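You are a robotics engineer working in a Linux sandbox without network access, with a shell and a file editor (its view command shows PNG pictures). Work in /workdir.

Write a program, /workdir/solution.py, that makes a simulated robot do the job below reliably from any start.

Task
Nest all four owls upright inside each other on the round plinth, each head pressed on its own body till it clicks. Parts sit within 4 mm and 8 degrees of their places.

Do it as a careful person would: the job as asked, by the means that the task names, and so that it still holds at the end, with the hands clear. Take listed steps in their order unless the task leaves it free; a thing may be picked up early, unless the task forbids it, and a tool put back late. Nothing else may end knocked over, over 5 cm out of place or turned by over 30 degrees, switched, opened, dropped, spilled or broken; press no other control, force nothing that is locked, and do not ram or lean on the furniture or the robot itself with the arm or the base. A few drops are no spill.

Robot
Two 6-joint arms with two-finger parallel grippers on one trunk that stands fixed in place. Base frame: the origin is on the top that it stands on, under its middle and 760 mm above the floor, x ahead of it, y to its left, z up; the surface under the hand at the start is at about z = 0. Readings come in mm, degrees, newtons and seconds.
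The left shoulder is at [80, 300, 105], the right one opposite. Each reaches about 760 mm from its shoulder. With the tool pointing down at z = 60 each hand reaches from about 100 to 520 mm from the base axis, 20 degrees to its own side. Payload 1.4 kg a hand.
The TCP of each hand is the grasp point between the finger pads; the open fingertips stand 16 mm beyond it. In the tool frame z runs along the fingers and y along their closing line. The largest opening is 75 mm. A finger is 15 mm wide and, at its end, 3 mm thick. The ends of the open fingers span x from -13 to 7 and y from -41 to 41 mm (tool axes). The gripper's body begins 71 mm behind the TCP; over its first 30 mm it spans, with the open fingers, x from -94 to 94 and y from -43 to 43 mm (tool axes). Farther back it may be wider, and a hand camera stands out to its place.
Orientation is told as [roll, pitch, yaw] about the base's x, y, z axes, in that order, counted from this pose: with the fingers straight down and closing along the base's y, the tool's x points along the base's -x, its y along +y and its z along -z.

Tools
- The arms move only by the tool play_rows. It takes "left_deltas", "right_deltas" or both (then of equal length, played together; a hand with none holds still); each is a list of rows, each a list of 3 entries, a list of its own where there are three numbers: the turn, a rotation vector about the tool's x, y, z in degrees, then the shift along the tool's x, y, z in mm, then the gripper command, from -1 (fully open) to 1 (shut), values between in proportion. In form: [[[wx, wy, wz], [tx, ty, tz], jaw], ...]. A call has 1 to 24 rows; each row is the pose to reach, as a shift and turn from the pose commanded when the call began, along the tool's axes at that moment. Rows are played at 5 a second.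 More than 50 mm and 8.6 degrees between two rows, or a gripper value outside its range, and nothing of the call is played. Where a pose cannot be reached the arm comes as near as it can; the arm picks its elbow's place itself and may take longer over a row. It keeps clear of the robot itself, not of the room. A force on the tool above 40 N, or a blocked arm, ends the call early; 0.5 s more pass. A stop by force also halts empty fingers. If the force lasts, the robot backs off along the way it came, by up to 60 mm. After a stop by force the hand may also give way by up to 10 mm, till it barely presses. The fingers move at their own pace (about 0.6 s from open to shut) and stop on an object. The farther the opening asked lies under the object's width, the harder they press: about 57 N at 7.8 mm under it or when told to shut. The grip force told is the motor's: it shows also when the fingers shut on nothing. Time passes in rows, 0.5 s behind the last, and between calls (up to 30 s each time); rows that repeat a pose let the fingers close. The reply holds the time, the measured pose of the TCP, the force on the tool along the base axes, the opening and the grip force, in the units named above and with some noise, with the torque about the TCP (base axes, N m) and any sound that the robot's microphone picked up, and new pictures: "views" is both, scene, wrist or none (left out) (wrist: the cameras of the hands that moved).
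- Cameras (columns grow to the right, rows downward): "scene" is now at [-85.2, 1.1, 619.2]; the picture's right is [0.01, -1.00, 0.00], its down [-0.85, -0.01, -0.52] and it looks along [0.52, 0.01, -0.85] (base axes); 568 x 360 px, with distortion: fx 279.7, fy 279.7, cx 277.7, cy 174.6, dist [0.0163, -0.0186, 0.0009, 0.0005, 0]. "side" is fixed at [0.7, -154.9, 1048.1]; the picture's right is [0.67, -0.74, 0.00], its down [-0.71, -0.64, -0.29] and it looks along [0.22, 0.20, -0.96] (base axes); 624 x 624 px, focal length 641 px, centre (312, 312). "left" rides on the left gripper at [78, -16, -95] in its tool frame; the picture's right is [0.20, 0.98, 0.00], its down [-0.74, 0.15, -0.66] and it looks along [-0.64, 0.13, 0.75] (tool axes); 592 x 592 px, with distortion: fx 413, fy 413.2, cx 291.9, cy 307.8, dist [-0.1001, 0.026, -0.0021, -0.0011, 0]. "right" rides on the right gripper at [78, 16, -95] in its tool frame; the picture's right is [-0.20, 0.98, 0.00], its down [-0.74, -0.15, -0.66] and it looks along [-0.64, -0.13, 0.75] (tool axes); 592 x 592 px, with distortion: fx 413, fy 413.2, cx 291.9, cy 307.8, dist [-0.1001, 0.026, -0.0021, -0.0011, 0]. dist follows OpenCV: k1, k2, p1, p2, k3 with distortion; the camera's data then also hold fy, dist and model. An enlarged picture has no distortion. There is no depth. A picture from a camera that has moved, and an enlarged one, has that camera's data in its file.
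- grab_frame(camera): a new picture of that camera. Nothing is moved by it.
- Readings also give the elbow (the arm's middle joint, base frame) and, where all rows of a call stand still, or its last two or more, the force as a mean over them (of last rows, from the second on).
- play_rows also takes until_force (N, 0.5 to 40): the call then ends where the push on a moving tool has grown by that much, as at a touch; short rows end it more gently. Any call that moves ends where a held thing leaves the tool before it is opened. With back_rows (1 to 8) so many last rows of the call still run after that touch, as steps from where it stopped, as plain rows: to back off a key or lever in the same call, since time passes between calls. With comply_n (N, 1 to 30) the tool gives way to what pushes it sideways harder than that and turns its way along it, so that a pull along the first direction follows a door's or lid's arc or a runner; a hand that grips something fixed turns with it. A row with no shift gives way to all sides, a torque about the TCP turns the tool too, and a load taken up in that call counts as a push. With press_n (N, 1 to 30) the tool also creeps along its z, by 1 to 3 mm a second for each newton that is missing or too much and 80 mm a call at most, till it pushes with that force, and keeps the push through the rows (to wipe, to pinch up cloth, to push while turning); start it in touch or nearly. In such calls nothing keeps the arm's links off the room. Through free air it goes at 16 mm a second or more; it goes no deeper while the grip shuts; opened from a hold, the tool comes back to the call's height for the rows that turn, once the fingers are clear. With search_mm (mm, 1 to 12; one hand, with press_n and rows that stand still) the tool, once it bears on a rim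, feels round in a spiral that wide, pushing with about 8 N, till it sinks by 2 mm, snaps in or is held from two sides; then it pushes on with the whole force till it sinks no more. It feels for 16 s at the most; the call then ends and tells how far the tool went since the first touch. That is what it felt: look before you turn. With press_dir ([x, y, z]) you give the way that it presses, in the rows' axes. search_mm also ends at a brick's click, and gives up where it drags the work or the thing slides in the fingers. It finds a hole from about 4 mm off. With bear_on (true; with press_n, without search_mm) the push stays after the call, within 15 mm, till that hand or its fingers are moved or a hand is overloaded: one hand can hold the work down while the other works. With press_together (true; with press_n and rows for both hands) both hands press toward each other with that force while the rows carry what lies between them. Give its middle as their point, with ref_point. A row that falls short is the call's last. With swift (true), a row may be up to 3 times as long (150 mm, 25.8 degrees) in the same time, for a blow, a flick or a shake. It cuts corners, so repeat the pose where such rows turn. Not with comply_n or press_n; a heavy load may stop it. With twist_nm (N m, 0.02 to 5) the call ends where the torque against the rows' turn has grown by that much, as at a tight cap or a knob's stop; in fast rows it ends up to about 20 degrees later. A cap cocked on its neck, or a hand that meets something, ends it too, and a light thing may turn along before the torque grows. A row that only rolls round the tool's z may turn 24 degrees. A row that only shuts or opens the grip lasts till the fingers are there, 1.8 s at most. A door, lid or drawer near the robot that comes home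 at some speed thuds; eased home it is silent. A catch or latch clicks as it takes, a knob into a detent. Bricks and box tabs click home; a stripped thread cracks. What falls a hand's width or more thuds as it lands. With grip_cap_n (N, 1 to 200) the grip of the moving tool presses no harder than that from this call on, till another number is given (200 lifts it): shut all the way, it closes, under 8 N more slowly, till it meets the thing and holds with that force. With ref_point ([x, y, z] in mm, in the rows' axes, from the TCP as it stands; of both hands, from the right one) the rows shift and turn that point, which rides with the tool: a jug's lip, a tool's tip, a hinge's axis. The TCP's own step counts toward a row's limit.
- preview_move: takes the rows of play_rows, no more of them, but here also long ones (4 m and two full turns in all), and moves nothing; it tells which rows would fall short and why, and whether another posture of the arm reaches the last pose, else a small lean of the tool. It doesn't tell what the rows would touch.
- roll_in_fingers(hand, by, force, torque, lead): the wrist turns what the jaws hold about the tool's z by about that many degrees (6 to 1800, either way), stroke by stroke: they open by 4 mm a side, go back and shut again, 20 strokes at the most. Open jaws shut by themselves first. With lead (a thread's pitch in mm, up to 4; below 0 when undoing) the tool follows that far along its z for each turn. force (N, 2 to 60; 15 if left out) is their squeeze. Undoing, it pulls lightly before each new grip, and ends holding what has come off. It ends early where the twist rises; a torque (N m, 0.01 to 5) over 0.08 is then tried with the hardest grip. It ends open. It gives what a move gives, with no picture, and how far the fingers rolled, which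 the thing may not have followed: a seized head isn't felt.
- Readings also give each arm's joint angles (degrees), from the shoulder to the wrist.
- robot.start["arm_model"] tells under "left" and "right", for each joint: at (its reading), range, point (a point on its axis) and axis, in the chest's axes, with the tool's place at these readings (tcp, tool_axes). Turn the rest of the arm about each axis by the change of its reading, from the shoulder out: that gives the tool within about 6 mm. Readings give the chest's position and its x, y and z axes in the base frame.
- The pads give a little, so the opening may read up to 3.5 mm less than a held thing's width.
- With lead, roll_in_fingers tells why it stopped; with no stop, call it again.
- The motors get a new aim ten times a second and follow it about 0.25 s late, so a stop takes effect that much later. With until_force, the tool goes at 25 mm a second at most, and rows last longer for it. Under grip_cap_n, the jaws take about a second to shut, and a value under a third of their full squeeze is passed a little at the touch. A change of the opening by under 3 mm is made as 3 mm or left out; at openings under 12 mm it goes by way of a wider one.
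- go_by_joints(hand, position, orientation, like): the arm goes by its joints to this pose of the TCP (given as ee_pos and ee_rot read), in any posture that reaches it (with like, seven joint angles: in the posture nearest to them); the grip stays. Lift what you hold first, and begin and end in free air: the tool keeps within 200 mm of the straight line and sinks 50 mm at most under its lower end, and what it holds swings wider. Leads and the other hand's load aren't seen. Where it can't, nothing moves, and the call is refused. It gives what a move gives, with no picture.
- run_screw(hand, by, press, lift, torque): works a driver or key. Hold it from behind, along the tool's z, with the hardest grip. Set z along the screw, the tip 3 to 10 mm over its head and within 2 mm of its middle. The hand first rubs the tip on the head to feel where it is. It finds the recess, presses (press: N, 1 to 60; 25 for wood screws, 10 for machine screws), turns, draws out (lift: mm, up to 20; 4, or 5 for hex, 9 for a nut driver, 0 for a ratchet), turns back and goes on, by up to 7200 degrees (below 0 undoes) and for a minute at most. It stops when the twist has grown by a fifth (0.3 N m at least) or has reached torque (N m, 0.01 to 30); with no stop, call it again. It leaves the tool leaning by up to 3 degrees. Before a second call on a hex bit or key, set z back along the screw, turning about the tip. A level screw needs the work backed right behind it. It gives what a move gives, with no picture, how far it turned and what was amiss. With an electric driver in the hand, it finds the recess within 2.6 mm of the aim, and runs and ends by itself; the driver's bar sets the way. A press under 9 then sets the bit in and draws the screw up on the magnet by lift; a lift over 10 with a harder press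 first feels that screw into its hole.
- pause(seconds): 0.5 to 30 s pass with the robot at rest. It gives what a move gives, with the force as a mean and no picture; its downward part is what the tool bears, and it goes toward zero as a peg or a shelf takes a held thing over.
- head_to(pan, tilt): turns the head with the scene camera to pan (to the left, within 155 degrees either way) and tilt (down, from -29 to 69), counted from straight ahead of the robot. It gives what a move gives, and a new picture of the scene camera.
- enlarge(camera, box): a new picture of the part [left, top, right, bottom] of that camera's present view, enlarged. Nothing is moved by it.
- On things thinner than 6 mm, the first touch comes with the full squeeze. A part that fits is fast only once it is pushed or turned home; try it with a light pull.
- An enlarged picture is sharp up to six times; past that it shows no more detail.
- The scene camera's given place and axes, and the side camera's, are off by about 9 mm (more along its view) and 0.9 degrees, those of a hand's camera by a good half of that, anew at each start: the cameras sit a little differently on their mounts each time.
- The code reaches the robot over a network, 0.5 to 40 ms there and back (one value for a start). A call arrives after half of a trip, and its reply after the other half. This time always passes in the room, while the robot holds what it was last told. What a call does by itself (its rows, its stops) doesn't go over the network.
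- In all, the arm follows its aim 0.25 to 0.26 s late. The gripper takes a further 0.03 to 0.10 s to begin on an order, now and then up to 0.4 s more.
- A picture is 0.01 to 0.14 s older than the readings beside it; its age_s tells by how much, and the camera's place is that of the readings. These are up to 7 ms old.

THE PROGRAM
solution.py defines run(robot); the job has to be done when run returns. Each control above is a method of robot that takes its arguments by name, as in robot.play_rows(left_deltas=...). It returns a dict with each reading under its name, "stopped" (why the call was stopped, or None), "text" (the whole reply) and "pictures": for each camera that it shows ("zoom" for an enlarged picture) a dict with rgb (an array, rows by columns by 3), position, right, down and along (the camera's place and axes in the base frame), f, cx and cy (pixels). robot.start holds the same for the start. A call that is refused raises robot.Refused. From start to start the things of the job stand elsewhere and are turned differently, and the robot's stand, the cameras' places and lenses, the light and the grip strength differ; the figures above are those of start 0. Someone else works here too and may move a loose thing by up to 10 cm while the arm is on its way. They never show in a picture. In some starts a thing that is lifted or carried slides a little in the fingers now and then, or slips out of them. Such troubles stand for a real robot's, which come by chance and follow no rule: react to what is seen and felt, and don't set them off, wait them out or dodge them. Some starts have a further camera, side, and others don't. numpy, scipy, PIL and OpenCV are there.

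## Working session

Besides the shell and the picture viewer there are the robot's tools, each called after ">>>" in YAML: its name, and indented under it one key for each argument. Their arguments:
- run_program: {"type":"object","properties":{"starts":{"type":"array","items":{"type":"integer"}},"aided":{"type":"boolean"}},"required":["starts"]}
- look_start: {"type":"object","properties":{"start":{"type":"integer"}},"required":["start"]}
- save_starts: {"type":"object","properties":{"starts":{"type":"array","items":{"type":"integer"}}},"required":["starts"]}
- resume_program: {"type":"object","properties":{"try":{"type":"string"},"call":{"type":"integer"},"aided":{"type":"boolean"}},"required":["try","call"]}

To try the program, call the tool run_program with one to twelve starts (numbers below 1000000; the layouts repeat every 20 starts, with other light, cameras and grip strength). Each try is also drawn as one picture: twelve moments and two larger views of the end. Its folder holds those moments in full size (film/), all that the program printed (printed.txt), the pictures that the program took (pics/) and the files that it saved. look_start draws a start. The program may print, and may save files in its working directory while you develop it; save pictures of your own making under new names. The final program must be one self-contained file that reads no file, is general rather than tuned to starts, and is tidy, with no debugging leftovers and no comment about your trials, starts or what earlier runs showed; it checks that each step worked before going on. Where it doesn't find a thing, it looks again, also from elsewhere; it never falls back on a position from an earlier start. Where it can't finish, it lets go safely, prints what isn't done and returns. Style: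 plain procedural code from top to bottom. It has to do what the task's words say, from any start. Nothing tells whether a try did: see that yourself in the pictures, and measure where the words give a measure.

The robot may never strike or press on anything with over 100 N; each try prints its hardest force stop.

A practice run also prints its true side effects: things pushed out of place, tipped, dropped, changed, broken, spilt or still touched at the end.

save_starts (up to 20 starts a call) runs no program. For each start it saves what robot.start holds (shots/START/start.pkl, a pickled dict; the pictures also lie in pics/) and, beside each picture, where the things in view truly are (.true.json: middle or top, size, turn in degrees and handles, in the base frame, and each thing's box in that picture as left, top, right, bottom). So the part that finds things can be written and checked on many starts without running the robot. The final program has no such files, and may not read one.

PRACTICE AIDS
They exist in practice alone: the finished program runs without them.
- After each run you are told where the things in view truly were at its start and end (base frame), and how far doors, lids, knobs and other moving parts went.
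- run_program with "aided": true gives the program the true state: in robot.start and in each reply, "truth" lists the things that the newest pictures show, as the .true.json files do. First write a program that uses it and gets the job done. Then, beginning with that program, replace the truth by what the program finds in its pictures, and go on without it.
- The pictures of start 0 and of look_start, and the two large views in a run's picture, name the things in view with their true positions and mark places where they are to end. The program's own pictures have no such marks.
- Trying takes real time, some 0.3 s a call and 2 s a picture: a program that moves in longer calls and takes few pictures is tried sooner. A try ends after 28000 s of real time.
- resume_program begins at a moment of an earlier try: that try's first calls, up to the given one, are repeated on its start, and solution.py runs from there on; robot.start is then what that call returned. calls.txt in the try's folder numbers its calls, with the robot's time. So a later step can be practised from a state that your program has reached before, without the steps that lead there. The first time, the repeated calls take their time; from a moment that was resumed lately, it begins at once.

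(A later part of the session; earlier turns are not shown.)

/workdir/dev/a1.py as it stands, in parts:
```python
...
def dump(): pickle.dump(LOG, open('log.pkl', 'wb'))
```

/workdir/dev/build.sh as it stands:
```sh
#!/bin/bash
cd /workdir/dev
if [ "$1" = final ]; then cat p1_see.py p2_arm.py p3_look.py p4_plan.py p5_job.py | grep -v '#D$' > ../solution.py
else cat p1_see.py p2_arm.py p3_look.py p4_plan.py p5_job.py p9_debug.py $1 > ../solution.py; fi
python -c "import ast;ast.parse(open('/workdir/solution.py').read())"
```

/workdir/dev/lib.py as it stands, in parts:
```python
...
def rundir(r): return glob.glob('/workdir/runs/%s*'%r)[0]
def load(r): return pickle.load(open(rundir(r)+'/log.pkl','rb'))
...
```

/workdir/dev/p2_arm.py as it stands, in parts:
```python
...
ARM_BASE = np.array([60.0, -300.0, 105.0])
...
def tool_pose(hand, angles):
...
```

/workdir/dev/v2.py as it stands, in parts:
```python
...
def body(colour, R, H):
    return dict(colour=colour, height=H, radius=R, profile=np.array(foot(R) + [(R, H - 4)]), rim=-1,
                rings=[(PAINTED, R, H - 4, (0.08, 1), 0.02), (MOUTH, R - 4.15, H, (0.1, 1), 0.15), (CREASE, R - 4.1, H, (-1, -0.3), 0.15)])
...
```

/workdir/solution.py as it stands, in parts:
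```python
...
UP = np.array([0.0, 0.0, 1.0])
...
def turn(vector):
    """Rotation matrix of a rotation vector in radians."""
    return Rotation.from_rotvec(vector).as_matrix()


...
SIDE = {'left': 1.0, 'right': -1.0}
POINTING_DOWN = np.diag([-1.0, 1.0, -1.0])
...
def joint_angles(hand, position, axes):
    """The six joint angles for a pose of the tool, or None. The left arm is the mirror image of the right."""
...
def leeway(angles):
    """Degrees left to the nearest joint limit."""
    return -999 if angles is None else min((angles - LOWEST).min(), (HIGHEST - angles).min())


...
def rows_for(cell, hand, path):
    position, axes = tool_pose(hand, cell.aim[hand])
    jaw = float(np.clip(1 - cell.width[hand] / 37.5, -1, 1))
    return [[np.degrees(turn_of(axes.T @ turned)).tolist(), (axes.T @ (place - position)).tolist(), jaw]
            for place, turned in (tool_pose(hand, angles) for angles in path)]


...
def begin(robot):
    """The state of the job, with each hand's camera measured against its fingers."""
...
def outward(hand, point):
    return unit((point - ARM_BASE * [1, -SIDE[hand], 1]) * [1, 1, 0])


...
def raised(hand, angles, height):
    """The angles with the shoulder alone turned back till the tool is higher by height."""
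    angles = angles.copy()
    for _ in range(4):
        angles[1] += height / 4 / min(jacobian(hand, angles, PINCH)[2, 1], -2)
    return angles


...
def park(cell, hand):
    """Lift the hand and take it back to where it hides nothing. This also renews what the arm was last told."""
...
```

```bash
cd /workdir/dev && cat p5_job.py; cat p9_debug.py; cat lib.py
```

```text
# ---------------------------------------------------------------- taking and putting down

GRIP_FORCE, PRESS_FORCE = 30, 32


def park(cell, hand):
    """Lift the hand and take it back to where it hides nothing. This also renews what the arm was last told."""
    if hand in cell.parked:
        return
    go_joints(cell, hand, raised(hand, cell.aim[hand], np.clip(170 - pose(cell, hand)[0][2], 0, 90)), pace=25)
    position, axes = np.array([250, 300 * SIDE[hand], 260]), turn([0, np.radians(-45), 0]) @ POINTING_DOWN
    angles = reach_for(hand, position, axes)
    go_joints(cell, hand, angles)
    cell.read = cell.robot.go_by_joints(hand=hand, position=position.tolist(), orientation=[0, -45, 0],
                                        like=np.insert(angles, 2, 0).tolist())
    cell.parked.add(hand)


def use(cell, hand):
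    for other in SIDE:
        if other != hand:
            park(cell, other)
    cell.parked.discard(hand)


def find_again(cell, hand, thing):
    """The thing as the hand's camera sees it, wherever in its view it has got to."""
    view = look(cell, hand, [thing.centre], 0.6 * thing.part.height + 45)
    seen = locate(view, thing, 35, 30)
    if seen.match < 0.7:
        seen = max(seen, recognise(view, thing.part, thing.centre, 35), key=lambda found: found.match)
    trace_seen(view, 'again', seen)  #D
    if seen.match < GOOD_MATCH:
        view = look(cell, hand)
        seen = max([seen] + [recognise(view, thing.part, point, 30) for point in patches(view, thing.part.colour)],
                   key=lambda found: found.match)
        trace_seen(view, 'again wide', seen)  #D
    if seen.match < 0.5 or np.linalg.norm(seen.centre - thing.centre) > 140:
        raise Trouble('the %s is not where it was' % thing.part.name)
    return seen


def follow(cell, hand, thing):
    """The thing once more, from close by."""
    view = look(cell, hand, [thing.centre], 0.6 * thing.part.height + 18)
    seen = fit(view, thing)
    if seen.match < 0.7:
        seen = max(seen, locate(view, thing, 15, 30), key=lambda found: found.match)
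    trace_seen(view, 'follow', seen)  #D
    if seen.match < FAIR_MATCH:
        raise Trouble('the %s is not where it was' % thing.part.name)
    return seen


def holds(cell, hand, part):
    return abs(opening(cell, hand) - 2 * part.radius + 1.5) < 5 and cell.read[hand + '_grasp_force'] > 8


def approach(cell, thing):
    """Bring the open hand over the thing. Returns the grip and the thing as that hand sees it."""
    grip = choose_grip(cell, thing, list(SIDE))
    hand = grip.hand
    use(cell, hand)
    cell.width[hand] = open_width(thing.part)
    for _ in range(4):
        go_joints(cell, hand, above(hand, tool_for(thing, grip.held, grip.closing), 85))
        seen = find_again(cell, hand, thing)
        shift, tilt = seen.centre - thing.centre, angle(seen.axis, thing.axis)
        if np.linalg.norm(shift) < 30:
            cell.bias = cell.bias + shift
        thing, tool = seen, tool_for(seen, grip.held, grip.closing)
        if np.linalg.norm(shift) < 30 and tilt < 15 and leeway(joint_angles(hand, *tool)) > 4:
            return grip, thing
        grip = choose_grip(cell, thing, [hand])
    raise Trouble('the %s keeps showing elsewhere' % thing.part.name)


def take(cell, thing):
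    """Pick the thing up. Returns the grip, with the part as it truly sits in the fingers."""
    grip, thing = approach(cell, thing)
    hand, part = grip.hand, thing.part
    go_joints(cell, hand, above(hand, tool_for(thing, grip.held, grip.closing), 42), pace=20)
    seen = follow(cell, hand, thing)
    if np.linalg.norm(seen.centre - thing.centre) > 14:
        raise Trouble('the %s has moved' % part.name)
    tool = tool_for(seen, grip.held, grip.closing)
    for height in (30, 7):
        settle(cell, hand, *tool_pose(hand, above(hand, tool, height)), within=3)
    thing = follow(cell, hand, seen)
    pinch = thing.centre + thing.axis * ((PINCH - grip.held.centre) @ grip.held.axis)
    if np.linalg.norm(pinch - tool[0] - tool[1] @ PINCH) > 12:
        raise Trouble('the %s has moved' % part.name)
    miss = steer(cell, hand, PINCH, pinch, 0.8)
    trace('pinch miss', miss)  #D
    held = relative(thing, *pose(cell, hand))
    cell.holding = SimpleNamespace(hand=hand, part=part, taken_at=joints(cell, hand))
    set_fingers(cell, hand, 0, grip_cap_n=GRIP_FORCE)
    if not holds(cell, hand, part):
        raise Trouble('the fingers did not close on the ' + part.name)
    tool = pose(cell, hand)
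    play(cell, hand, [angles for low, high in ((0, 20), (20, 45), (45, 95))
                      for angles in joint_path(hand, above(hand, tool, low), above(hand, tool, high), 20)])
    grip.held = relative(follow(cell, hand, moved(held, *pose(cell, hand))), *pose(cell, hand))
    trace('held', grip.held.centre, grip.held.axis, 'open', opening(cell, hand))  #D
    if not holds(cell, hand, part) or abs(grip.held.centre[1]) > 9:
        raise Trouble('the %s did not come along' % part.name)
    return grip


def let_down(cell, hand, angles):
    """Put the held part on the table, which is thought to bear it at these angles, and let go."""
    tool = tool_pose(hand, angles)
    for height, pace in ((95, 40), (45, 20), (14, 15)):
        go_joints(cell, hand, above(hand, tool, height), pace)
    for _ in range(8):
        go_joints(cell, hand, raised(hand, cell.aim[hand], -5))
        if pose(cell, hand)[0][2] - tool_pose(hand, cell.aim[hand])[0][2] > 10:
            break
    let_go(cell, hand)
    tool = pose(cell, hand)
    for height in (20, 50):
        go_joints(cell, hand, above(hand, tool, height), pace=15)


def let_go(cell, hand):
    go_joints(cell, hand, (joints(cell, hand) + np.clip(cell.aim[hand], joints(cell, hand) - STICKS, joints(cell, hand) + STICKS)) / 2)
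    set_fingers(cell, hand, min(75, max(opening(cell, hand), 2 * cell.holding.part.radius) + 9))
    cell.holding = None


def stop_over(cell, grip):
    """Put the part down the way that makes its next grip possible."""
    closing = taking_way(cell, grip.hand, grip.stopover, grip.held)[1]
    let_down(cell, grip.hand, reach_for(grip.hand, *tool_for(grip.stopover, grip.held, closing)))


# ---------------------------------------------------------------- nesting

def top_of(cell):
    """The height of what stands on the plinth."""
    return max(part.seat + part.height for part in [PLINTH] + cell.in_nest)


def bodies_round(cell, part, base):
    """The nested bodies that take a part in, each where it was last seen to stand in its play."""
    bodies = [nested(body, base) for body in cell.in_nest if body.kind == 'body' and body.radius > part.radius]
    return [posed(body.part, body.centre + cell.play.get(body.part.name, 0), body.axis) for body in bodies]


def find_base(cell, view, base, slack, newest=None):
    """The plinth, or the large body past the newest part that stands out of it."""
    newest = newest or (cell.in_nest or [PLINTH])[-1]

    def refit(guess):
        points = surface_of(nested(newest, guess))
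        points = points[(points - point_of(guess, guess.part.height - 5)) @ guess.axis > 0]
        return fit(behind(view, points) if newest.kind in ('head', 'baby') else view, guess)

    seen = refit(base)
    if slack > 10 or seen.match < GOOD_MATCH:
        seen = max(seen, refit(locate(view, base, slack + 8)), key=lambda found: found.match)
    if seen.match < 0.35 or angle(seen.axis, UP) > 14:
        trace_seen(view, 'lost base', seen)  #D
        raise Trouble('the %s is not where it was' % base.part.name)
    return seen


def sight_nest(cell, hand, held, base, slack):
    """One picture of the carried part and the nest: the part in the tool's axes, and the nest."""
    carried = moved(held, *pose(cell, hand))
    view = look(cell, hand, [carried.centre, base.centre], slack + (52 if base.part is PLINTH else 42))
    base = find_base(cell, behind(view, surface_of(carried)), base, slack)
    view.bodies = bodies_round(cell, held.part, base)
    seen = fit(view, carried)
    if seen.match < GOOD_MATCH:
        seen = max(seen, locate(view, carried, 10, 30), key=lambda found: found.match)
    if (point_of(carried, 0) - point_of(base, base.part.height)) @ base.axis < -3:
        kept = fit(view, carried, (1,), freedom=0)
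        seen = kept if kept.match > seen.match - 0.2 else seen
    if seen.match < 0.35 or not holds(cell, hand, held.part):
        trace_seen(view, 'lost part', seen)  #D
        raise Trouble('the %s is no longer in the fingers' % held.part.name)
    trace_nest(view, seen, base)  #D
    return relative(seen, *pose(cell, hand)), base


def way_to(cell, hand, point, base, level, offset):
    """From a point of the tool to the nest's axis at a level. The nest stands upright, which corrects the readings."""
    position, axes = pose(cell, hand)
    here = position + axes @ point
    return here, swing(base.axis, UP) @ (point_of(base, level - base.part.seat) + offset - here)


def host_offset(cell, part):
    """How far the body that takes the part stands off the large body's axis."""
    bodies = [body for body in cell.in_nest if body.kind == 'body']
    host = next((body for body in bodies if body.colour == part.colour), bodies[-1] if bodies else PLINTH)
    return cell.play.get(host.name, np.zeros(3))


def put_in(cell, grip):
    """Lower the held part into its place under the eye of the hand's camera, and let go."""
    hand, held, part = grip.hand, grip.held, grip.held.part
    base = nested(PLINTH if part is LARGE_BODY else LARGE_BODY, cell.plinth)
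    cost, closing = nesting_way(cell, hand, held)
    if cost == np.inf:
        raise Trouble('the %s sits badly in the fingers' % part.name)
    offset, top = host_offset(cell, part), top_of(cell)
    foot = point_of(base, release_level(held) - base.part.seat)
    tool = tool_for(at_foot(part, foot - 22 * outward(hand, foot), UP), held, closing)
    safe = max(top + 28, 88)
    go_joints(cell, hand, raised(hand, cell.aim[hand], max(0, safe - point_of(moved(held, *pose(cell, hand)), 0)[2])))
    go_joints(cell, hand, above(hand, tool, safe - release_level(held)), pace=30)
    held, base = sight_nest(cell, hand, held, base, 30)
    for _ in range(3):
        for height in (26, 14, 14, 14):
            here, way = way_to(cell, hand, point_of(held, 0), base, release_level(held), offset)
            goal = reach_for(hand, *tool_for(at_foot(part, here + way, base.axis), held, closing))
            go_joints(cell, hand, raised(hand, goal, top + height - release_level(held)), pace=15)
            before = held, base
            held, base = sight_nest(cell, hand, held, base, 9)
            if max(angle(before[0].axis, held.axis), angle(before[1].axis, base.axis)) < 2:
                break
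        held, base, done = lower_in(cell, hand, held, base, offset)
        if done:
            let_go(cell, hand)
            go_joints(cell, hand, raised(hand, joints(cell, hand), 45), pace=12)
            return base
        go_joints(cell, hand, raised(hand, joints(cell, hand), 35), pace=10)
        held, base = sight_nest(cell, hand, held, base, 9)
    raise Trouble('the %s does not go in' % part.name)


def lower_in(cell, hand, held, base, offset):
    """Go down in stages, centring the foot before each. Returns the last sight and whether the part is down."""
    part, last = held.part, release_level(held)
    rim = base.part.seat + base.part.height
    levels = [level for level in (top_of(cell) - 4, rim + 9) if level > rim + 8 and part.kind == 'head'] + [rim + 3]
    levels += [last + 8] * int(last + 8 < rim - 4)
    for level in levels + [last]:
        for _ in range(1 if level == last else 4):
            here, way = way_to(cell, hand, point_of(held, 0), base, level, offset)
            miss = steer(cell, hand, point_of(held, 0), here + way, 0.5, 4 if level == last else 10)
            trace('steer to', level, 'by', way, 'miss', miss)  #D
            held, base = sight_nest(cell, hand, held, base, 4)
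            way = way_to(cell, hand, point_of(held, 0), base, level, offset)[1]
            if np.linalg.norm(way[:2]) < (0.8 if part.kind == 'head' or part is LARGE_BODY else 1.5):
                break
        tilt = angle(moved(held, *pose(cell, hand)).axis, base.axis)
        if np.linalg.norm(way[:2]) > 3.5 or way[2] < -5 or tilt > 7 + 0.25 * (level - last):
            return held, base, False
    return held, base, True


def pressing_pose(hand, point):
    """The most upright pose, as joint angles, in which the shut fingers touch a point from above."""
    for lean in range(11, 60, 3):
        axes = tool_for(posed(PLINTH, point, UP), held_as(PLINTH, lean, 0), np.cross(UP, outward(hand, point)))[1]
        angles = joint_angles(hand, point - axes @ FINGERTIP, axes)
        if leeway(angles) > 6:
            return angles
    raise Trouble('the nest is out of reach')


def inspect(cell, hand, part, base):
    """Look into the nest. Returns the large body, and the part if it shows there, with whether it is in its place."""
    use(cell, hand)
    level = max(top_of(cell), part.seat + part.height)
    point = point_of(base, level - base.part.seat)
    go_joints(cell, hand, raised(hand, pressing_pose(hand, point - 22 * outward(hand, point)), 58), pace=25)
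    view = look(cell, hand, [point_of(base, 5 - base.part.seat), point], 62)
    if part is LARGE_BODY:
        seen = locate(view, nested(part, base), 25, 30)
        base = find_base(cell, behind(view, surface_of(seen)), nested(PLINTH, base), 25)
    else:
        base = find_base(cell, view, nested(LARGE_BODY, base), 25, part)
        view.bodies = bodies_round(cell, part, base)
        seen = fit(view, nested(part, base), (4, 3, 3, 2, 2, 1.2, 1), 2 if part.kind == 'body' else 3)
        if part.kind == 'head':
            seen = max(seen, fit(view, seen), key=lambda found: found.match - 0.1 * (angle(found.axis, base.axis) > 0.1))
    seated = in_place(seen, base)
    trace_nest(view, seen, base, 'inspect seated %d' % seated)  #D
    if not seated and part is not LARGE_BODY:
        seen = max(seen, locate(view, nested(part, base), 35, 90), key=lambda found: found.match)
        seated = in_place(seen, base)
        trace_nest(view, seen, base, 'loose seated %d' % seated)  #D
    if seated and part.kind != 'head':
        view = behind(view, surface_of(seen)[surface_of(seen)[:, 2] > seen.centre[2] + 5]) if part.kind == 'baby' else view
        view.bodies = [base]
        for body in (body for body in ORDER[1:3] if body in cell.in_nest + [part]):
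            ring = fit(view, nested(body, base), (3, 3, 2, 2, 1.2, 1), 2)
            if ring.match > 0.5:
                cell.play[body.name] = ring.centre - nested(body, base).centre
            trace('   play', body.name, ring.centre - nested(body, base).centre, ring.match)  #D
    return base, seen, seated


def in_place(seen, base):
    part, off = seen.part, seen.centre - nested(seen.part, base).centre
    return (seen.match > 0.5 and np.linalg.norm(square_to(off, base.axis)) < (2.5 if part is LARGE_BODY else 5)
            and abs(off @ base.axis) < (8 if part.kind == 'head' else 4) and angle(seen.axis, base.axis) < 8)


def press(cell, hand, head, base):
    """Press the head down with the shut fingertips, harder and harder, till it clicks."""
    part = head.part
    crown = point_of(head, part.height - 0.9 * part.radius) + base.axis * 0.9 * part.radius
    offset = crown - point_of(base, part.seat + part.height - base.part.seat)
    set_fingers(cell, hand, 0, grip_cap_n=GRIP_FORCE)
    for height in (22, 9):
        here, way = way_to(cell, hand, FINGERTIP, base, part.seat + part.height, offset)
        go_joints(cell, hand, raised(hand, pressing_pose(hand, here + way), height), pace=15)
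        view = look(cell, hand, [base.centre, here + way], 42)
        base = find_base(cell, view, base, 4, part)
        trace_seen(view, 'base', base)  #D
    here, way = way_to(cell, hand, FINGERTIP, base, part.seat + part.height + 2.5, offset)
    miss = steer(cell, hand, FINGERTIP, here + way, 0.8)
    trace('tip miss', miss)  #D
    lower_by_shoulder(cell, hand, FINGERTIP, 2 - miss[2])
    start = joints(cell, hand)
    lead = np.degrees(np.degrees(-jacobian(hand, start, FINGERTIP)[2]) / STIFFNESS)
    for force in range(5, PRESS_FORCE + 1, 3):
        heard = cell.clicked
        go_joints(cell, hand, start + lead * force + STICKS * [0, 1, 1, 0, 0, 0], pace=10)
        slip = pose(cell, hand)[0] - tool_pose(hand, start)[0]
        trace('press', force, cell.read[hand + '_wrist_force'], 'slip', slip, 'CLICK' * cell.clicked)  #D
        if heard or np.linalg.norm(slip[:2]) > 9:
            break
    trace_seen(look(cell, hand, [head.centre], 60), 'pressed', head, quiet=True)  #D
    go_joints(cell, hand, start, pace=10)
    go_joints(cell, hand, raised(hand, start, 35), pace=12)


# ---------------------------------------------------------------- the job

def find_loose(cell, part):
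    for hand in SIDE:
        park(cell, hand)
    for pan in (0, 25, -25):
        thing = survey(cell, part, pan)
        if thing:
            return thing
    raise Trouble('the %s is not to be seen' % (part.name if cell.plinth else 'plinth'))


def recover(cell):
    """Put back what is still held, and clear the hands."""
    if cell.holding:
        hand = cell.holding.hand
        if opening(cell, hand) > 15 and pose(cell, hand)[0][2] > tool_pose(hand, cell.holding.taken_at)[0][2] + 5:
            go_joints(cell, hand, raised(hand, cell.aim[hand], np.clip(150 - pose(cell, hand)[0][2], 0, 70)), pace=15)
            let_down(cell, hand, cell.holding.taken_at)
        else:
            set_fingers(cell, hand, open_width(cell.holding.part))
        cell.holding = None
    for hand in SIDE:
        park(cell, hand)


def nest_part(cell, part):
    thing, cell.clicked = None, False
    for _ in range(3):
        try:
            grip = take(cell, thing or find_loose(cell, part))
            thing = None
            if grip.stopover:
                stop_over(cell, grip)
                continue
            base = put_in(cell, grip)
            hand = grip.hand
            if part.kind == 'head' and SIDE[hand] * cell.plinth.centre[1] < -35:
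                hand, base = min(SIDE, key=lambda name: name == hand), cell.plinth
            base, seen, seated = inspect(cell, hand, part, base)
            for _ in range(3):
                if part.kind == 'head' and seated and not cell.clicked:
                    press(cell, hand, seen, base)
                    base, seen, seated = inspect(cell, hand, part, base)
            if seated and (part.kind != 'head' or cell.clicked):
                return True
            trace('NOT SEATED')  #D
            if seen.match > 0.5:
                thing = seen
        except (Trouble, cell.robot.Refused) as trouble:
            print('%s: %s' % (part.name, trouble))
            thing = None
            recover(cell)
    return False


def run(robot):
    cell = begin(robot)
    for part in ORDER:
        trace('=====', part.name, cell.read['clock'])  #D
        if not nest_part(cell, part):
            break
        cell.in_nest.append(part)
    recover(cell)
    left = [part.name for part in ORDER if part not in cell.in_nest]
    print('Not done: ' + ', '.join(left) if left else 'All four owls are nested, and each head has clicked.')


import pickle
np.set_printoptions(precision=2, suppress=True, linewidth=200)
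DBG = SimpleNamespace(calls=[], seen=[], n=0, keys=None, truth={}, draw=True)
def fmt(x):
    if isinstance(x, np.ndarray): return '[' + ' '.join(('%.2f' if np.abs(x).max() <= 1.001 else '%.1f') % v for v in x.ravel()) + ']'
    if isinstance(x, float): return '%.2f' % x
    if isinstance(x, tuple): return ' '.join(map(fmt, x))
    return str(x)
def trace(*a):
    with open('trace.txt', 'a') as f: f.write('%d ' % DBG.n + ' '.join(map(fmt, a)) + '\n')
def overlay(view, tag, things):
    DBG.seen.append((DBG.n, tag, {k: getattr(view, k) for k in ('position', 'axes', 'focal', 'middle', 'table')}, [(t.part.name, t.centre, t.axis, t.match) for t in things]))
    if not DBG.draw: return
    if getattr(DBG, 'at', None) != DBG.n: DBG.img = np.ascontiguousarray(np.clip(view.rgb, 0, 255).astype(np.uint8)); DBG.at = DBG.n
    img = DBG.img
    for t in things:
        if t.match < 0.3: continue
        p, n, k = edges_of(view, t); s = scale_at(view, t.centre)
        m, c = seek_edges(view, t.part.colour, p, n, k, 1, s)
        for q, ok, vis in zip(project(view, p), (np.abs(m) < max(0.3, 0.9 / s)) & (c > 0.5), unhidden(view, p)):
            if vis: cv2.circle(img, (int(q[0] * 4), int(q[1] * 4)), 4, (0, 255, 255) if ok else (255, 0, 255), -1, cv2.LINE_AA, 2)
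    cv2.putText(img, '%d %s' % (DBG.n, tag[:22]), (4, 22), 0, 0.7, (255, 255, 255), 2)
    cv2.imwrite('v%03d.jpg' % DBG.n, img[..., ::-1])
def tilt_of(t): return '%.0f' % angle(t.axis, UP)
def trace_seen(view, tag, t, quiet=False):
    overlay(view, tag, [t])
    if not quiet or t.match > 0.4: trace('  ', tag, t.part.name, t.centre, t.axis, 'm', t.match)
def trace_nest(view, t, base, tag='nest'):
    overlay(view, tag, [t, base]); off = point_of(t, 0) - point_of(base, -base.part.seat)
    trace('  ', tag, 'foot %.1f' % (off @ base.axis), 'off', square_to(off, base.axis)[:2], 'tilt %.1f' % angle(t.axis, base.axis), 'm', t.match, base.match, 'base', base.centre, base.axis[:2])
def trace_things(things):
    for t in things:
        true = DBG.truth.get(t.part.name)
        trace('  thing', t.part.name, t.centre.round(), 'tilt', tilt_of(t), 'm', t.match, *(['true', true['centre'], true['tilt']] if true else []))
class Logged:
    def __init__(s, robot): s.robot = robot; s.start = robot.start; s.Refused = robot.Refused; DBG.keys = set(robot.start); DBG.calls.append(('start', {}, s.strip(robot.start)))
    def strip(s, r): return {**{k: v for k, v in r.items() if k != 'pictures'}, 'pictures': {c: {k: v for k, v in p.items() if k != 'rgb'} for c, p in r.get('pictures', {}).items()}}
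    def __getattr__(s, name):
        def call(**k):
            DBG.n += 1
            try: r = getattr(s.robot, name)(**k)
            except s.Refused as e: DBG.calls.append((name, k, str(e))); trace('REFUSED', name, e); raise
            DBG.calls.append((name, k, s.strip(r)))
            for t in r.get('truth', []): DBG.truth[t['name'].replace('owl ', '').replace(' owl', '')] = t
            if 'clock' in r:
                odd = [l for l in r['text'].split('\n') if l.split(':')[0] not in DBG.keys and 'joints allow' not in l and 'mean force' not in l and 'picture' not in l.lower() and l.strip()]
                if odd and name == 'play_rows': trace('TEXT', str(odd)[:300])
            return r
        return call
real_run = run
def run(robot):
    try: real_run(Logged(robot))
    finally: pickle.dump((DBG.calls, DBG.seen), open('log.pkl', 'wb'))
import pickle,numpy as np,glob,json,sys
exec(''.join(l for f in ('p1_see.py','p2_arm.py','p3_look.py','p4_plan.py','p5_job.py') for l in open('/workdir/dev/'+f) if not l.rstrip().endswith('#D')))
np.set_printoptions(precision=2,suppress=True,linewidth=220)
PARTS={p.name:p for p in ORDER+[PLINTH]}
def rundir(r): return glob.glob('/workdir/runs/%s*'%r)[0]
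def load(r): return pickle.load(open(rundir(r)+'/log.pkl','rb'))
def view_of(r,n,calls=None,seen=None):
    if calls is None: calls,seen=load(r)
    cam,p=list(calls[n][2]['pictures'].items())[0]
    e=[s for s in seen if s[0]==n]
    p=dict(p,rgb=cv2.imread('%s/pics/%03d_%s.png'%(rundir(r),n,cam))[...,::-1])
    v=make_view(p,e[0][2]['table'] if e else table_colour(p))
    if e: v.position,v.axes=e[0][2]['position'],e[0][2]['axes']
    return v,[posed(PARTS[a],b,c,d) for s in e for a,b,c,d in s[3]]
def motions(r):
    calls,_=load(r);aim={};out=[]
    c=SimpleNamespace(read=calls[0][2])
    for h in SIDE: aim[h]=pose(c,h)
    for n,(name,k,rep) in enumerate(calls):
        if isinstance(rep,str) or 'left_ee_pos' not in rep: continue
        new=SimpleNamespace(read=rep)
        if name=='go_by_joints': aim[k['hand']]=np.array(k['position']),Rotation.from_euler('xyz',k['orientation'],degrees=True).as_matrix()@POINTING_DOWN
        if name=='play_rows':
            h='left' if 'left_deltas' in k else 'right';x=k[h+'_deltas'][-1];p,R=aim[h];a0=joint_angles(h,p,R)
            aim[h]=p+R@np.array(x[1]),R@turn(np.radians(x[0]))
            out.append(SimpleNamespace(n=n,hand=h,rows=len(k[h+'_deltas']),a0=a0,a1=joint_angles(h,*aim[h]),q0=joints(c,h),q1=joints(new,h),rep=rep))
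            if rep['stopped']: aim[h]=pose(new,h)
        c=new
    return out
def draw(view,things,tag=''):
    img=np.ascontiguousarray(np.clip(view.rgb,0,255).astype(np.uint8))
    for t in things:
        p,n,k=edges_of(view,t);s=scale_at(view,t.centre);m,c=seek_edges(view,t.part.colour,p,n,k,1,s)
        for q,ok,vis in zip(project(view,p),(np.abs(m)<max(0.3,0.9/s))&(c>0.5),unhidden(view,p)):
            if vis: cv2.circle(img,(int(q[0]*4),int(q[1]*4)),4,(0,255,255) if ok else (255,0,255),-1,cv2.LINE_AA,2)
    cv2.putText(img,tag,(4,22),0,0.7,(255,255,255),2)
    return img
```

```bash
cd /workdir && ls runs/ && sed -n 1,60p runs/014_start1*/trace.txt; ls runs/014_start1* | head -50; cat dev/mont.py
```

```text
002_start0
003_start0
004_start5
005_start5
006_start0
006_start11
007_start0
008_start0
009_start0
010_start0
011_start0
012_start0
013_start0
014_start0
014_start1
014_start2
014_start5
0 camera left [2.3 -4.6 -0.1] 0.87
0 camera right [0.6 -3.2 -7.7] 0.87
0 ===== large body 0.00
10    spot far 0.99 paper 0 plinth [323.1 -30.8 17.2] [-0.02 -0.01 1.00] m 0.91
11    spot far 0.99 paper 0 large body [409.3 -241.7 40.9] [0.36 0.00 0.93] m 0.83
11    rival 0.54 [0.05 0.12 0.99]
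11   thing large body [415.0 -245.0 34.0] tilt 21 m 0.83 true [385.0, -252.0, 30.0] 22
11   thing plinth [328.0 -31.0 10.0] tilt 0 m 0.91 true [300.0, -40.0, 9.0] 0
11    obstacles [331.0 -142.0] [280.0 -318.0] [271.0 -256.0] [273.0 -319.0] [260.0 259.0] [212.0 95.0] [331.0 -141.0] [260.0 161.0] [271.0 -256.0] [260.0 259.0] [212.0 95.0] [260.0 161.0]
12 grip right cost -0.5 lean 26 q [8.0 26.0 87.0 62.0 91.0 8.0] stopover None
14    again large body [385.2 -248.7 27.9] [0.37 -0.01 0.93] m 0.93
15 grip right cost -0.8 lean 18 q [7.0 28.0 87.0 68.0 89.0 7.0] stopover None
17    again large body [384.9 -251.9 28.8] [0.37 -0.01 0.93] m 0.92
19    follow large body [383.5 -252.3 28.2] [0.37 -0.01 0.93] m 0.95
24    follow large body [383.2 -252.0 27.9] [0.37 -0.01 0.93] m 0.88
25 pinch miss [0.36 0.10 0.53]
28    follow large body [385.0 -251.7 118.4] [0.23 -0.02 0.97] m 0.88
28 held [3.8 0.1 19.9] [-0.28 -0.00 -0.96] open 57.00
31    lost base plinth [309.1 -31.3 -1.5] [0.11 -0.11 0.99] m 0.30
51    spot far 0.99 paper 0 plinth [322.8 -30.8 17.7] [-0.02 -0.01 1.00] m 0.89
52    spot far 0.99 paper 0 large body [408.4 -242.5 41.2] [0.41 0.00 0.91] m 0.88
52    rival 0.56 [0.09 0.12 0.99]
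52   thing large body [414.0 -245.0 35.0] tilt 24 m 0.88 true [383.0, -252.0, 31.0] 26
52   thing plinth [328.0 -31.0 10.0] tilt 0 m 0.89 true [300.0, -40.0, 9.0] 0
52    obstacles [331.0 -142.0] [280.0 -318.0] [271.0 -256.0] [273.0 -320.0] [260.0 259.0] [212.0 95.0] [331.0 -141.0] [260.0 161.0] [271.0 -256.0] [260.0 259.0] [212.0 95.0] [260.0 161.0]
53 grip right cost -0.5 lean 26 q [8.0 30.0 83.0 66.0 90.0 8.0] stopover None
55    again large body [384.0 -249.8 28.7] [0.42 -0.01 0.91] m 0.92
56 grip right cost -0.6 lean 18 q [7.0 32.0 83.0 72.0 88.0 7.0] stopover None
58    again large body [383.6 -252.4 29.1] [0.43 -0.01 0.90] m 0.90
60    follow large body [381.4 -252.6 28.9] [0.43 -0.01 0.90] m 0.93
65    follow large body [381.2 -252.4 29.2] [0.43 -0.01 0.90] m 0.86
67 pinch miss [-0.02 -0.44 -0.33]
70    follow large body [381.2 -251.0 118.8] [0.30 -0.02 0.95] m 0.89
70 held [4.4 0.1 21.3] [-0.29 0.01 -0.96] open 57.00
73    lost base plinth [304.4 -22.4 -5.9] [-0.01 0.05 1.00] m 0.31
93    spot far 0.99 paper 0 plinth [323.1 -30.9 17.2] [-0.02 -0.00 1.00] m 0.90
94    spot far 0.99 paper 0 large body [407.5 -243.9 42.2] [0.47 0.00 0.88] m 0.88
94    rival 0.53 [0.15 0.13 0.98]
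94   thing large body [413.0 -247.0 35.0] tilt 28 m 0.88 true [383.0, -254.0, 31.0] 29
94   thing plinth [328.0 -31.0 10.0] tilt 0 m 0.90 true [300.0, -40.0, 9.0] 0
94    obstacles [331.0 -142.0] [279.0 -318.0] [271.0 -256.0] [273.0 -320.0] [260.0 259.0] [212.0 95.0] [331.0 -141.0] [260.0 161.0] [271.0 -256.0] [260.0 259.0] [212.0 95.0] [260.0 161.0]
95 grip right cost -0.5 lean 26 q [7.0 34.0 77.0 72.0 90.0 7.0] stopover None
97    again large body [383.8 -251.2 28.9] [0.48 -0.02 0.87] m 0.91
98 grip right cost -0.6 lean 26 q [7.0 28.0 88.0 67.0 89.0 7.0] stopover None
100    again large body [383.3 -254.1 29.5] [0.48 -0.02 0.87] m 0.88
102    follow large body [382.2 -254.4 29.0] [0.49 -0.01 0.87] m 0.94
107    follow large body [381.6 -253.8 29.1] [0.49 -0.01 0.87] m 0.84
108 pinch miss [0.22 0.53 0.99]
111    follow large body [379.9 -254.8 117.1] [0.43 -0.02 0.90] m 0.87
111 held [6.1 0.1 19.2] [-0.42 -0.00 -0.91] open 57.00
114    lost base plinth [311.3 -26.0 0.4] [0.13 0.02 0.99] m 0.34
calls.txt
film
film.png
log.pkl
pics
printed.txt
solution.py
trace.txt
v010.jpg
v011.jpg
v014.jpg
v017.jpg
v019.jpg
v024.jpg
v028.jpg
v031.jpg
v051.jpg
v052.jpg
v055.jpg
v058.jpg
v060.jpg
v065.jpg
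v070.jpg
v073.jpg
v093.jpg
v094.jpg
v097.jpg
v100.jpg
v102.jpg
v107.jpg
v111.jpg
v114.jpg
import sys
from PIL import Image
def mont(files,out,cols=3,scale=1.0):
    ims=[Image.open(f) if isinstance(f,str) else Image.fromarray(f) for f in files]
    ims=[i.resize((int(i.width*scale),int(i.height*scale)),Image.LANCZOS) for i in ims] if scale!=1 else ims
    w=max(i.width for i in ims); rows=[ims[k:k+cols] for k in range(0,len(ims),cols)]
    W=Image.new('RGB',(w*min(cols,len(ims)),sum(max(i.height for i in r) for r in rows)));y=0
    for r in rows:
        for k,i in enumerate(r): W.paste(i,(k*w,y))
        y+=max(i.height for i in r)
    W.save(out)
if __name__=='__main__':
    mont(sys.argv[4:],sys.argv[1],int(sys.argv[2]),float(sys.argv[3]))
```

View /workdir/start0/pics/000_scene.png

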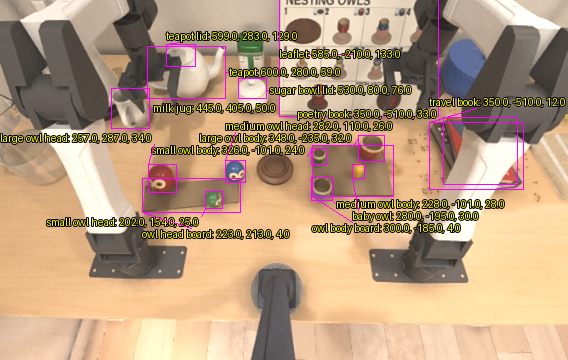

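```bash
mkdir -p /tmp/w; cd /workdir/runs/014_start1* && python /workdir/dev/mont.py /tmp/w/m.png 3 0.7 v031.jpg v073.jpg v114.jpg; python -c "
import sys; sys.path.insert(0,'/workdir/dev')
from lib import *
calls,seen=load('014_start1')
for n in (29,30,31): print(n,calls[n][0],{k:v for k,v in calls[n][1].items() if 'deltas' not in k},calls[n][2].get('right_ee_pos'),calls[n][2].get('right_ee_rot'))
"
```

```text
29 play_rows {} [387.7, -252.4, 138.5] [1.4, -3.1, 0.2]
30 play_rows {} [310.6, -47.0, 130.9] [0.4, -15.6, 44.5]
31 enlarge {'camera': 'right', 'box': [63, 0, 538, 478]} None None
```

View /tmp/w/m.png

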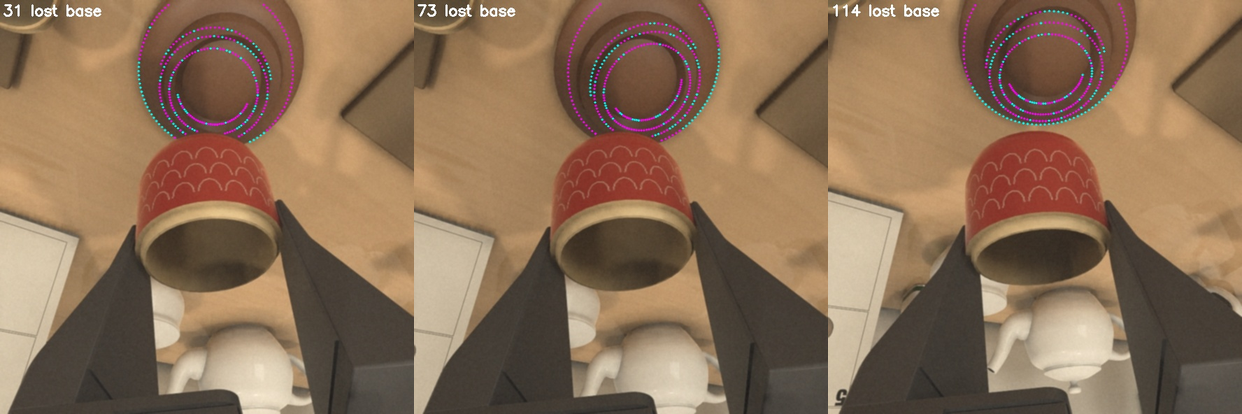

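```bash
cd /workdir && grep -n -A12 '===== baby' runs/014_start2*/trace.txt | cut -c1-420; python -c "
import sys; sys.path.insert(0,'/workdir/dev')
from lib import *
calls,seen=load('014_start2')
k=0
for n,(name,a,rep) in enumerate(calls):
    if name=='preview_move' and 'every row is in reach' not in rep['text'].lower():
        print(n,rep.keys(),rep['text']);k+=1
        if k>3: break
"
python - <<'E'
import json
for s in range(20):
    t=json.load(open('/workdir/shots/%d/pics/000_scene.true.json'%s)) if False else None
E
ls shots/2 shots/2/pics
```

```text
77:143 ===== baby 112.00
78-151    spot far 1.01 paper 0 baby [206.5 -353.1 20.3] [-0.01 -0.03 1.00] m 0.95
79-151   thing baby [204.0 -350.0 26.0] tilt 2 m 0.95 true [209.0, -359.0, 30.0] 0
80-151   thing plinth [251.0 -83.0 11.0] tilt 0 m 0.89 true [250.0, -90.0, 9.0] 0
81-151    obstacles [492.0 -416.0] [506.0 -208.0] [164.0 248.0] [211.0 24.0] [178.0 152.0] [164.0 248.0] [178.0 152.0]
82-152 preview right hand would fall short: row 2, 3 (row 2: the arm would meet the robot's body; short by 26.0 mm and 0.0 degrees; no clear posture reaches the last pose from here; it does with the tool turned by [-14.0, 26.0, -6.0] degrees about the base axes)
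83-153 preview right hand would fall short: row 2, 3 (row 2: the arm would meet the robot's body; short by 11.0 mm and 0.0 degrees; no clear posture reaches the last pose from here; it does with the tool turned by [-15.0, 26.0, -4.0] degrees about the base axes)
84-154 preview right hand would fall short: row 2, 3 (row 2: the arm would meet the robot's body; short by 44.0 mm and 0.0 degrees; no clear posture reaches the last pose from here; it does with the tool turned by [-13.0, 26.0, -9.0] degrees about the base axes)
85-155 preview right hand would fall short: row 1, 2, 3 (row 1: the arm would meet the robot's body; short by 21.0 mm and 3.0 degrees; no clear posture reaches the last pose from here)
86-160    spot far 1.01 paper 0 baby [207.3 -354.1 18.7] [-0.01 -0.03 1.00] m 0.88
87-160   thing baby [204.0 -350.0 26.0] tilt 2 m 0.88 true [209.0, -359.0, 30.0] 0
88-160   thing plinth [251.0 -83.0 11.0] tilt 0 m 0.89 true [250.0, -90.0, 9.0] 0
89-160    obstacles [495.0 -416.0] [477.0 -202.0] [164.0 248.0] [507.0 -208.0] [210.0 24.0] [178.0 152.0] [164.0 247.0] [178.0 152.0]
58 dict_keys(['stopped', 'text', 'right hand would fall short', 'truth', 'pictures']) right hand would fall short: row 3 (row 3: the arm would meet the robot's body; short by 12.0 mm and 0.0 degrees; no clear posture reaches the last pose from here; it does with the tool turned by [-7.0, 13.0, 0.0] degrees about the base axes)
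59 dict_keys(['stopped', 'text', 'right hand would fall short', 'truth', 'pictures']) right hand would fall short: row 3 (row 3: the arm would meet the robot's body; short by 21.0 mm and 0.0 degrees; no clear posture reaches the last pose from here; it does with the tool turned by [-7.0, 13.0, 0.0] degrees about the base axes)
60 dict_keys(['stopped', 'text', 'right hand would fall short', 'truth', 'pictures']) right hand would fall short: row 3 (row 3: the arm would meet the robot's body; short by 37.0 mm and 0.0 degrees; no clear posture reaches the last pose from here; it does with the tool turned by [3.0, 14.0, 5.0] degrees about the base axes)
152 dict_keys(['stopped', 'text', 'right hand would fall short', 'truth', 'pictures']) right hand would fall short: row 2, 3 (row 2: the arm would meet the robot's body; short by 26.0 mm and 0.0 degrees; no clear posture reaches the last pose from here; it does with the tool turned by [-14.0, 26.0, -6.0] degrees about the base axes)
shots/2:
pics
start.pkl

shots/2/pics:
000_left.json
000_left.png
000_left.true.json
000_right.json
000_right.png
000_right.true.json
000_scene.json
000_scene.png
000_scene.true.json
000_side.json
000_side.png
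000_side.true.json
```

```bash
cd /workdir/dev && cp ../solution.py /tmp/w/solution_014.py && cat > x_body.py <<'E'
def run(robot):
    import time
    cell = begin(robot)
    for hand in SIDE: park(cell, hand)
    rng = np.random.default_rng(0); out = []; t0 = time.time()
    while len(out) < 1300 and time.time() - t0 < 1500:
        hand = 'right' if rng.random() < 0.7 else 'left'
        if rng.random() < 0.8:
            az, r = np.radians(rng.uniform(-50, 95)), rng.uniform(90, 240)
            p = np.array([60 + r * np.cos(az), -300 + r * np.sin(az), rng.uniform(15, 130)])
        else:
            p = np.array([rng.uniform(90, 220), rng.uniform(-170, 120), rng.uniform(15, 130)])
        p[1] *= -SIDE[hand]
        o = outward(hand, p); side = np.cross(UP, o)
        R = turn(o * np.radians(rng.normal(0, 15))) @ turn(side * -np.radians(rng.uniform(-45, 50))) @ turn(UP * np.arctan2(o[1], o[0])) @ POINTING_DOWN @ turn(UP * np.radians(rng.normal(0, 45)))
        q = joint_angles(hand, p, R)
        if leeway(q) < 3: continue
        q0 = joint_angles(hand, p + o * 110 + UP * 20, R)
        if leeway(q0) < 2: q0 = raised(hand, q, 90)
        if leeway(q0) < 2: continue
        reply = robot.preview_move(**{hand + '_deltas': rows_for(cell, hand, [q0, q])})
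        out.append((hand, q0, q, reply['text']))
    pickle.dump(out, open('body.pkl', 'wb')); print(len(out), time.time() - t0)
E
./build.sh x_body.py
```

```text
(no output)
```

>>> run_program:
  starts: [0]
  aided: true

```text
start 0: the program ran to its end; ended at 14 s after 1306 calls; force stops 0; side effects: none; picture: runs/015_start0/film.png
truly, at the start (base frame, mm): large owl body middle [348.0, -235.0, 32.0], turned -105.0 degrees; medium owl body middle [228.0, -101.0, 28.0], turned 88.0 degrees; small owl body middle [326.0, -101.0, 24.0], turned 38.0 degrees; baby owl middle [280.0, -195.0, 30.0], turned 149.0 degrees; large owl head middle [257.0, 287.0, 34.0], turned -105.0 degrees; medium owl head middle [282.0, 110.0, 26.0], turned -64.0 degrees; small owl head middle [202.0, 154.0, 25.0], turned -10.0 degrees; milk jug middle [445.0, 405.0, 50.0], turned -170.0 degrees; owl body board middle [300.0, -185.0, 4.0], turned -90.0 degrees; teapot lid middle [599.0, 283.0, 129.0], turned 110.0 degrees; leaflet middle [585.0, -210.0, 133.0], turned -90.0 degrees; teapot middle [600.0, 280.0, 59.0], turned 110.0 degrees; owl head board middle [223.0, 213.0, 4.0], turned -83.0 degrees; poetry book middle [350.0, -510.0, 33.0], turned 85.0 degrees; travel book middle [350.0, -510.0, 12.0], turned 98.0 degrees; sugar bowl lid middle [530.0, 80.0, 76.0], turned 90.0 degrees
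truly, at the end (base frame, mm): large owl body middle [348.0, -235.0, 32.0], turned -105.0 degrees; medium owl body middle [228.0, -101.0, 28.0], turned 88.0 degrees; small owl body middle [326.0, -101.0, 24.0], turned 38.0 degrees; baby owl middle [280.0, -195.0, 30.0], turned 149.0 degrees; large owl head middle [257.0, 287.0, 34.0], turned -105.0 degrees; medium owl head middle [282.0, 110.0, 26.0], turned -64.0 degrees; small owl head middle [202.0, 154.0, 25.0], turned -10.0 degrees; owl head board middle [223.0, 213.0, 4.0], turned -83.0 degrees; owl body board middle [300.0, -185.0, 4.0], turned -90.0 degrees; milk jug middle [445.0, 405.0, 50.0], turned -170.0 degrees; poetry book middle [350.0, -510.0, 33.0], turned 85.0 degrees; travel book middle [350.0, -510.0, 12.0], turned 98.0 degrees; water jug middle [290.0, 620.0, 105.0], turned 110.0 degrees; teapot lid middle [599.0, 283.0, 129.0], turned 110.0 degrees; kettle lid middle [534.0, 546.0, 215.0], turned to -0.0 degrees (shut 0.0, open 82.0); owl plinth middle [300.0, 10.0, 9.0], turned -90.0 degrees
truly, parts that move: kettle lid turns from 0 (shut) to 82 (open) degrees: -0 at the start, -0 to -0 on the way, -0 at the end
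1300 150.41410064697266
```

```bash
cd /workdir/dev && cat > /tmp/w/body.py <<'E'
import sys,re; sys.path.insert(0,'/workdir/dev')
from lib import *
import collections
D=pickle.load(open(rundir('015_start0')+'/body.pkl','rb'))
c=collections.Counter()
rows=[]
for hand,q0,q,t in D:
    m=re.search(r'short: (row [\d, ]+) \(row \d: ([^;]+); short by ([\d.]+) mm',t)
    c[(m.group(1),m.group(2)) if m else t[:60]]+=1
print(c)
E
python /tmp/w/body.py
```

```text
Counter({'every row is in reach': 905, ('row 2', "the arm would meet the robot's body"): 330, ('row 1, 2', "the arm would meet the robot's body"): 56, ('row 1', 'the arm would meet the other arm'): 4, ('row 1', "the arm would meet the robot's body"): 3, ('row 1, 2', 'the arm would meet the other arm'): 2})
```

```bash
cd /workdir/dev && cat >> /tmp/w/body.py <<'E'
X=[];Y=[];S=[];Q=[]
for hand,q0,q,t in D:
    if 'other arm' in t: continue
    m=re.search(r'short: (row [\d, ]+) \(row (\d): ([^;]+); short by ([\d.]+) mm',t)
    bad=bool(m) and '2' in m.group(1)
    X.append(tool_pose('right',q)); Y.append(bad); S.append(float(m.group(4)) if m and m.group(2)=='2' else np.nan);Q.append(q)
P=np.array([x[0] for x in X]);R=np.array([x[1] for x in X]);Y=np.array(Y);S=np.array(S);Q=np.array(Q)
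near=np.linalg.norm(P[:,:2]-[60,-300],axis=1)<241
print('far bad',Y[~near].sum(),(~near).sum())
for p,r in list(zip(P[~near&Y],R[~near&Y]))[:12]: print(p,(p+r@[78,16,-95]))
from scipy.optimize import minimize
def seg(points,a,b):
    ab=b-a; t=np.clip(((points-a)*ab).sum(-1)/(ab*ab).sum(-1),0,1); return np.linalg.norm(points-a-t[...,None]*ab,axis=-1)
out=np.stack([np.cos(np.radians(Q[:,0])),np.sin(np.radians(Q[:,0])),0*Q[:,0]],1)
sh=ARM_BASE+20*out; el=sh+264*(out*np.sin(np.radians(Q[:,1:2]))+UP*np.cos(np.radians(Q[:,1:2])))
def feats(v):
    cam=P+R@v[0:3]; 
    ends=[P+R@np.array([s*v[3],0,v[4]]) for s in (-1,1)]
    tip=P+R@np.array([0,0,v[5]])
    f=[]
    for pt,rad in ((cam,v[6]),(ends[0],v[7]),(ends[1],v[7]),(tip,v[8])):
        f+= [seg(pt,np.array([60,-300,-50.]),np.array([60,-300,v[9]]))-rad-v[10], seg(pt,sh,el)-rad-v[11], seg(pt,np.array([v[13],0,-50.]),np.array([v[13],0,600.]))-rad-v[12]]
    return np.array(f)
def loss(v):
    d=feats(v).min(0); return np.mean(np.logaddexp(0,np.where(Y,d,-d)/4))+1e-5*np.sum((v-v0)**2)/10
v0=np.array([78,16,-95,70,-86,-20,35,35,25,105,50,45,45,0.])
r=minimize(loss,v0,method='Powell'); print(r.x,r.fun)
F=feats(r.x);d=F.min(0)
print('err',np.mean((d<0)!=Y),'worst bad',np.sort(d[Y])[-10:],'worst ok',np.sort(d[~Y])[:10])
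print(collections.Counter(F.argmin(0)[Y]))
E
python /tmp/w/body.py
```

```text
Counter({'every row is in reach': 905, ('row 2', "the arm would meet the robot's body"): 330, ('row 1, 2', "the arm would meet the robot's body"): 56, ('row 1', 'the arm would meet the other arm'): 4, ('row 1', "the arm would meet the robot's body"): 3, ('row 1, 2', 'the arm would meet the other arm'): 2})
far bad 16 144
[91.74  5.08 26.19] [ 105.3  -118.07   30.25]
[114.53  89.53  32.65] [ 54.52 -17.84  47.96]
[132.5    2.17  38.39] [178.71  -0.63 153.37]
[127.24 -36.47  47.6 ] [ 132.03 -152.93   89.77]
[105.43  24.79  28.49] [172.07 -14.47 125.35]
[105.71 100.92  36.8 ] [67.03 -2.04 93.97]
[114.28  37.4  108.31] [ 11.46  -6.43 161.9 ]
[132.65 -18.66  21.28] [ 28.74 -51.76  80.2 ]
[116.35 -20.12  30.72] [ 13.44 -77.28  69.56]
[ 92.7  59.3 119.6] [116.06 -60.39 141.83]
[93.34 52.99 62.65] [ 53.92 -59.72  95.93]
[101.69  -3.55  88.35] [ 130.52 -123.13  103.62]
[ -30.59   -3.04  -58.8    75.42 -112.41    7.09   73.51   25.57   33.89   96.89   55.5    41.52   79.71  -47.64] 0.29910952241419486
err 0.09505409582689335 worst bad [17.04 18.23 19.14 22.52 24.61 25.7  27.27 29.89 31.71 34.61] worst ok [-28.94 -24.21 -23.75 -20.42 -19.87 -19.77 -18.64 -16.68 -16.32 -15.29]
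Counter({np.int64(7): 158, np.int64(6): 89, np.int64(1): 66, np.int64(2): 39, np.int64(0): 14, np.int64(5): 8, np.int64(8): 5, np.int64(9): 5, np.int64(11): 1, np.int64(10): 1})
```

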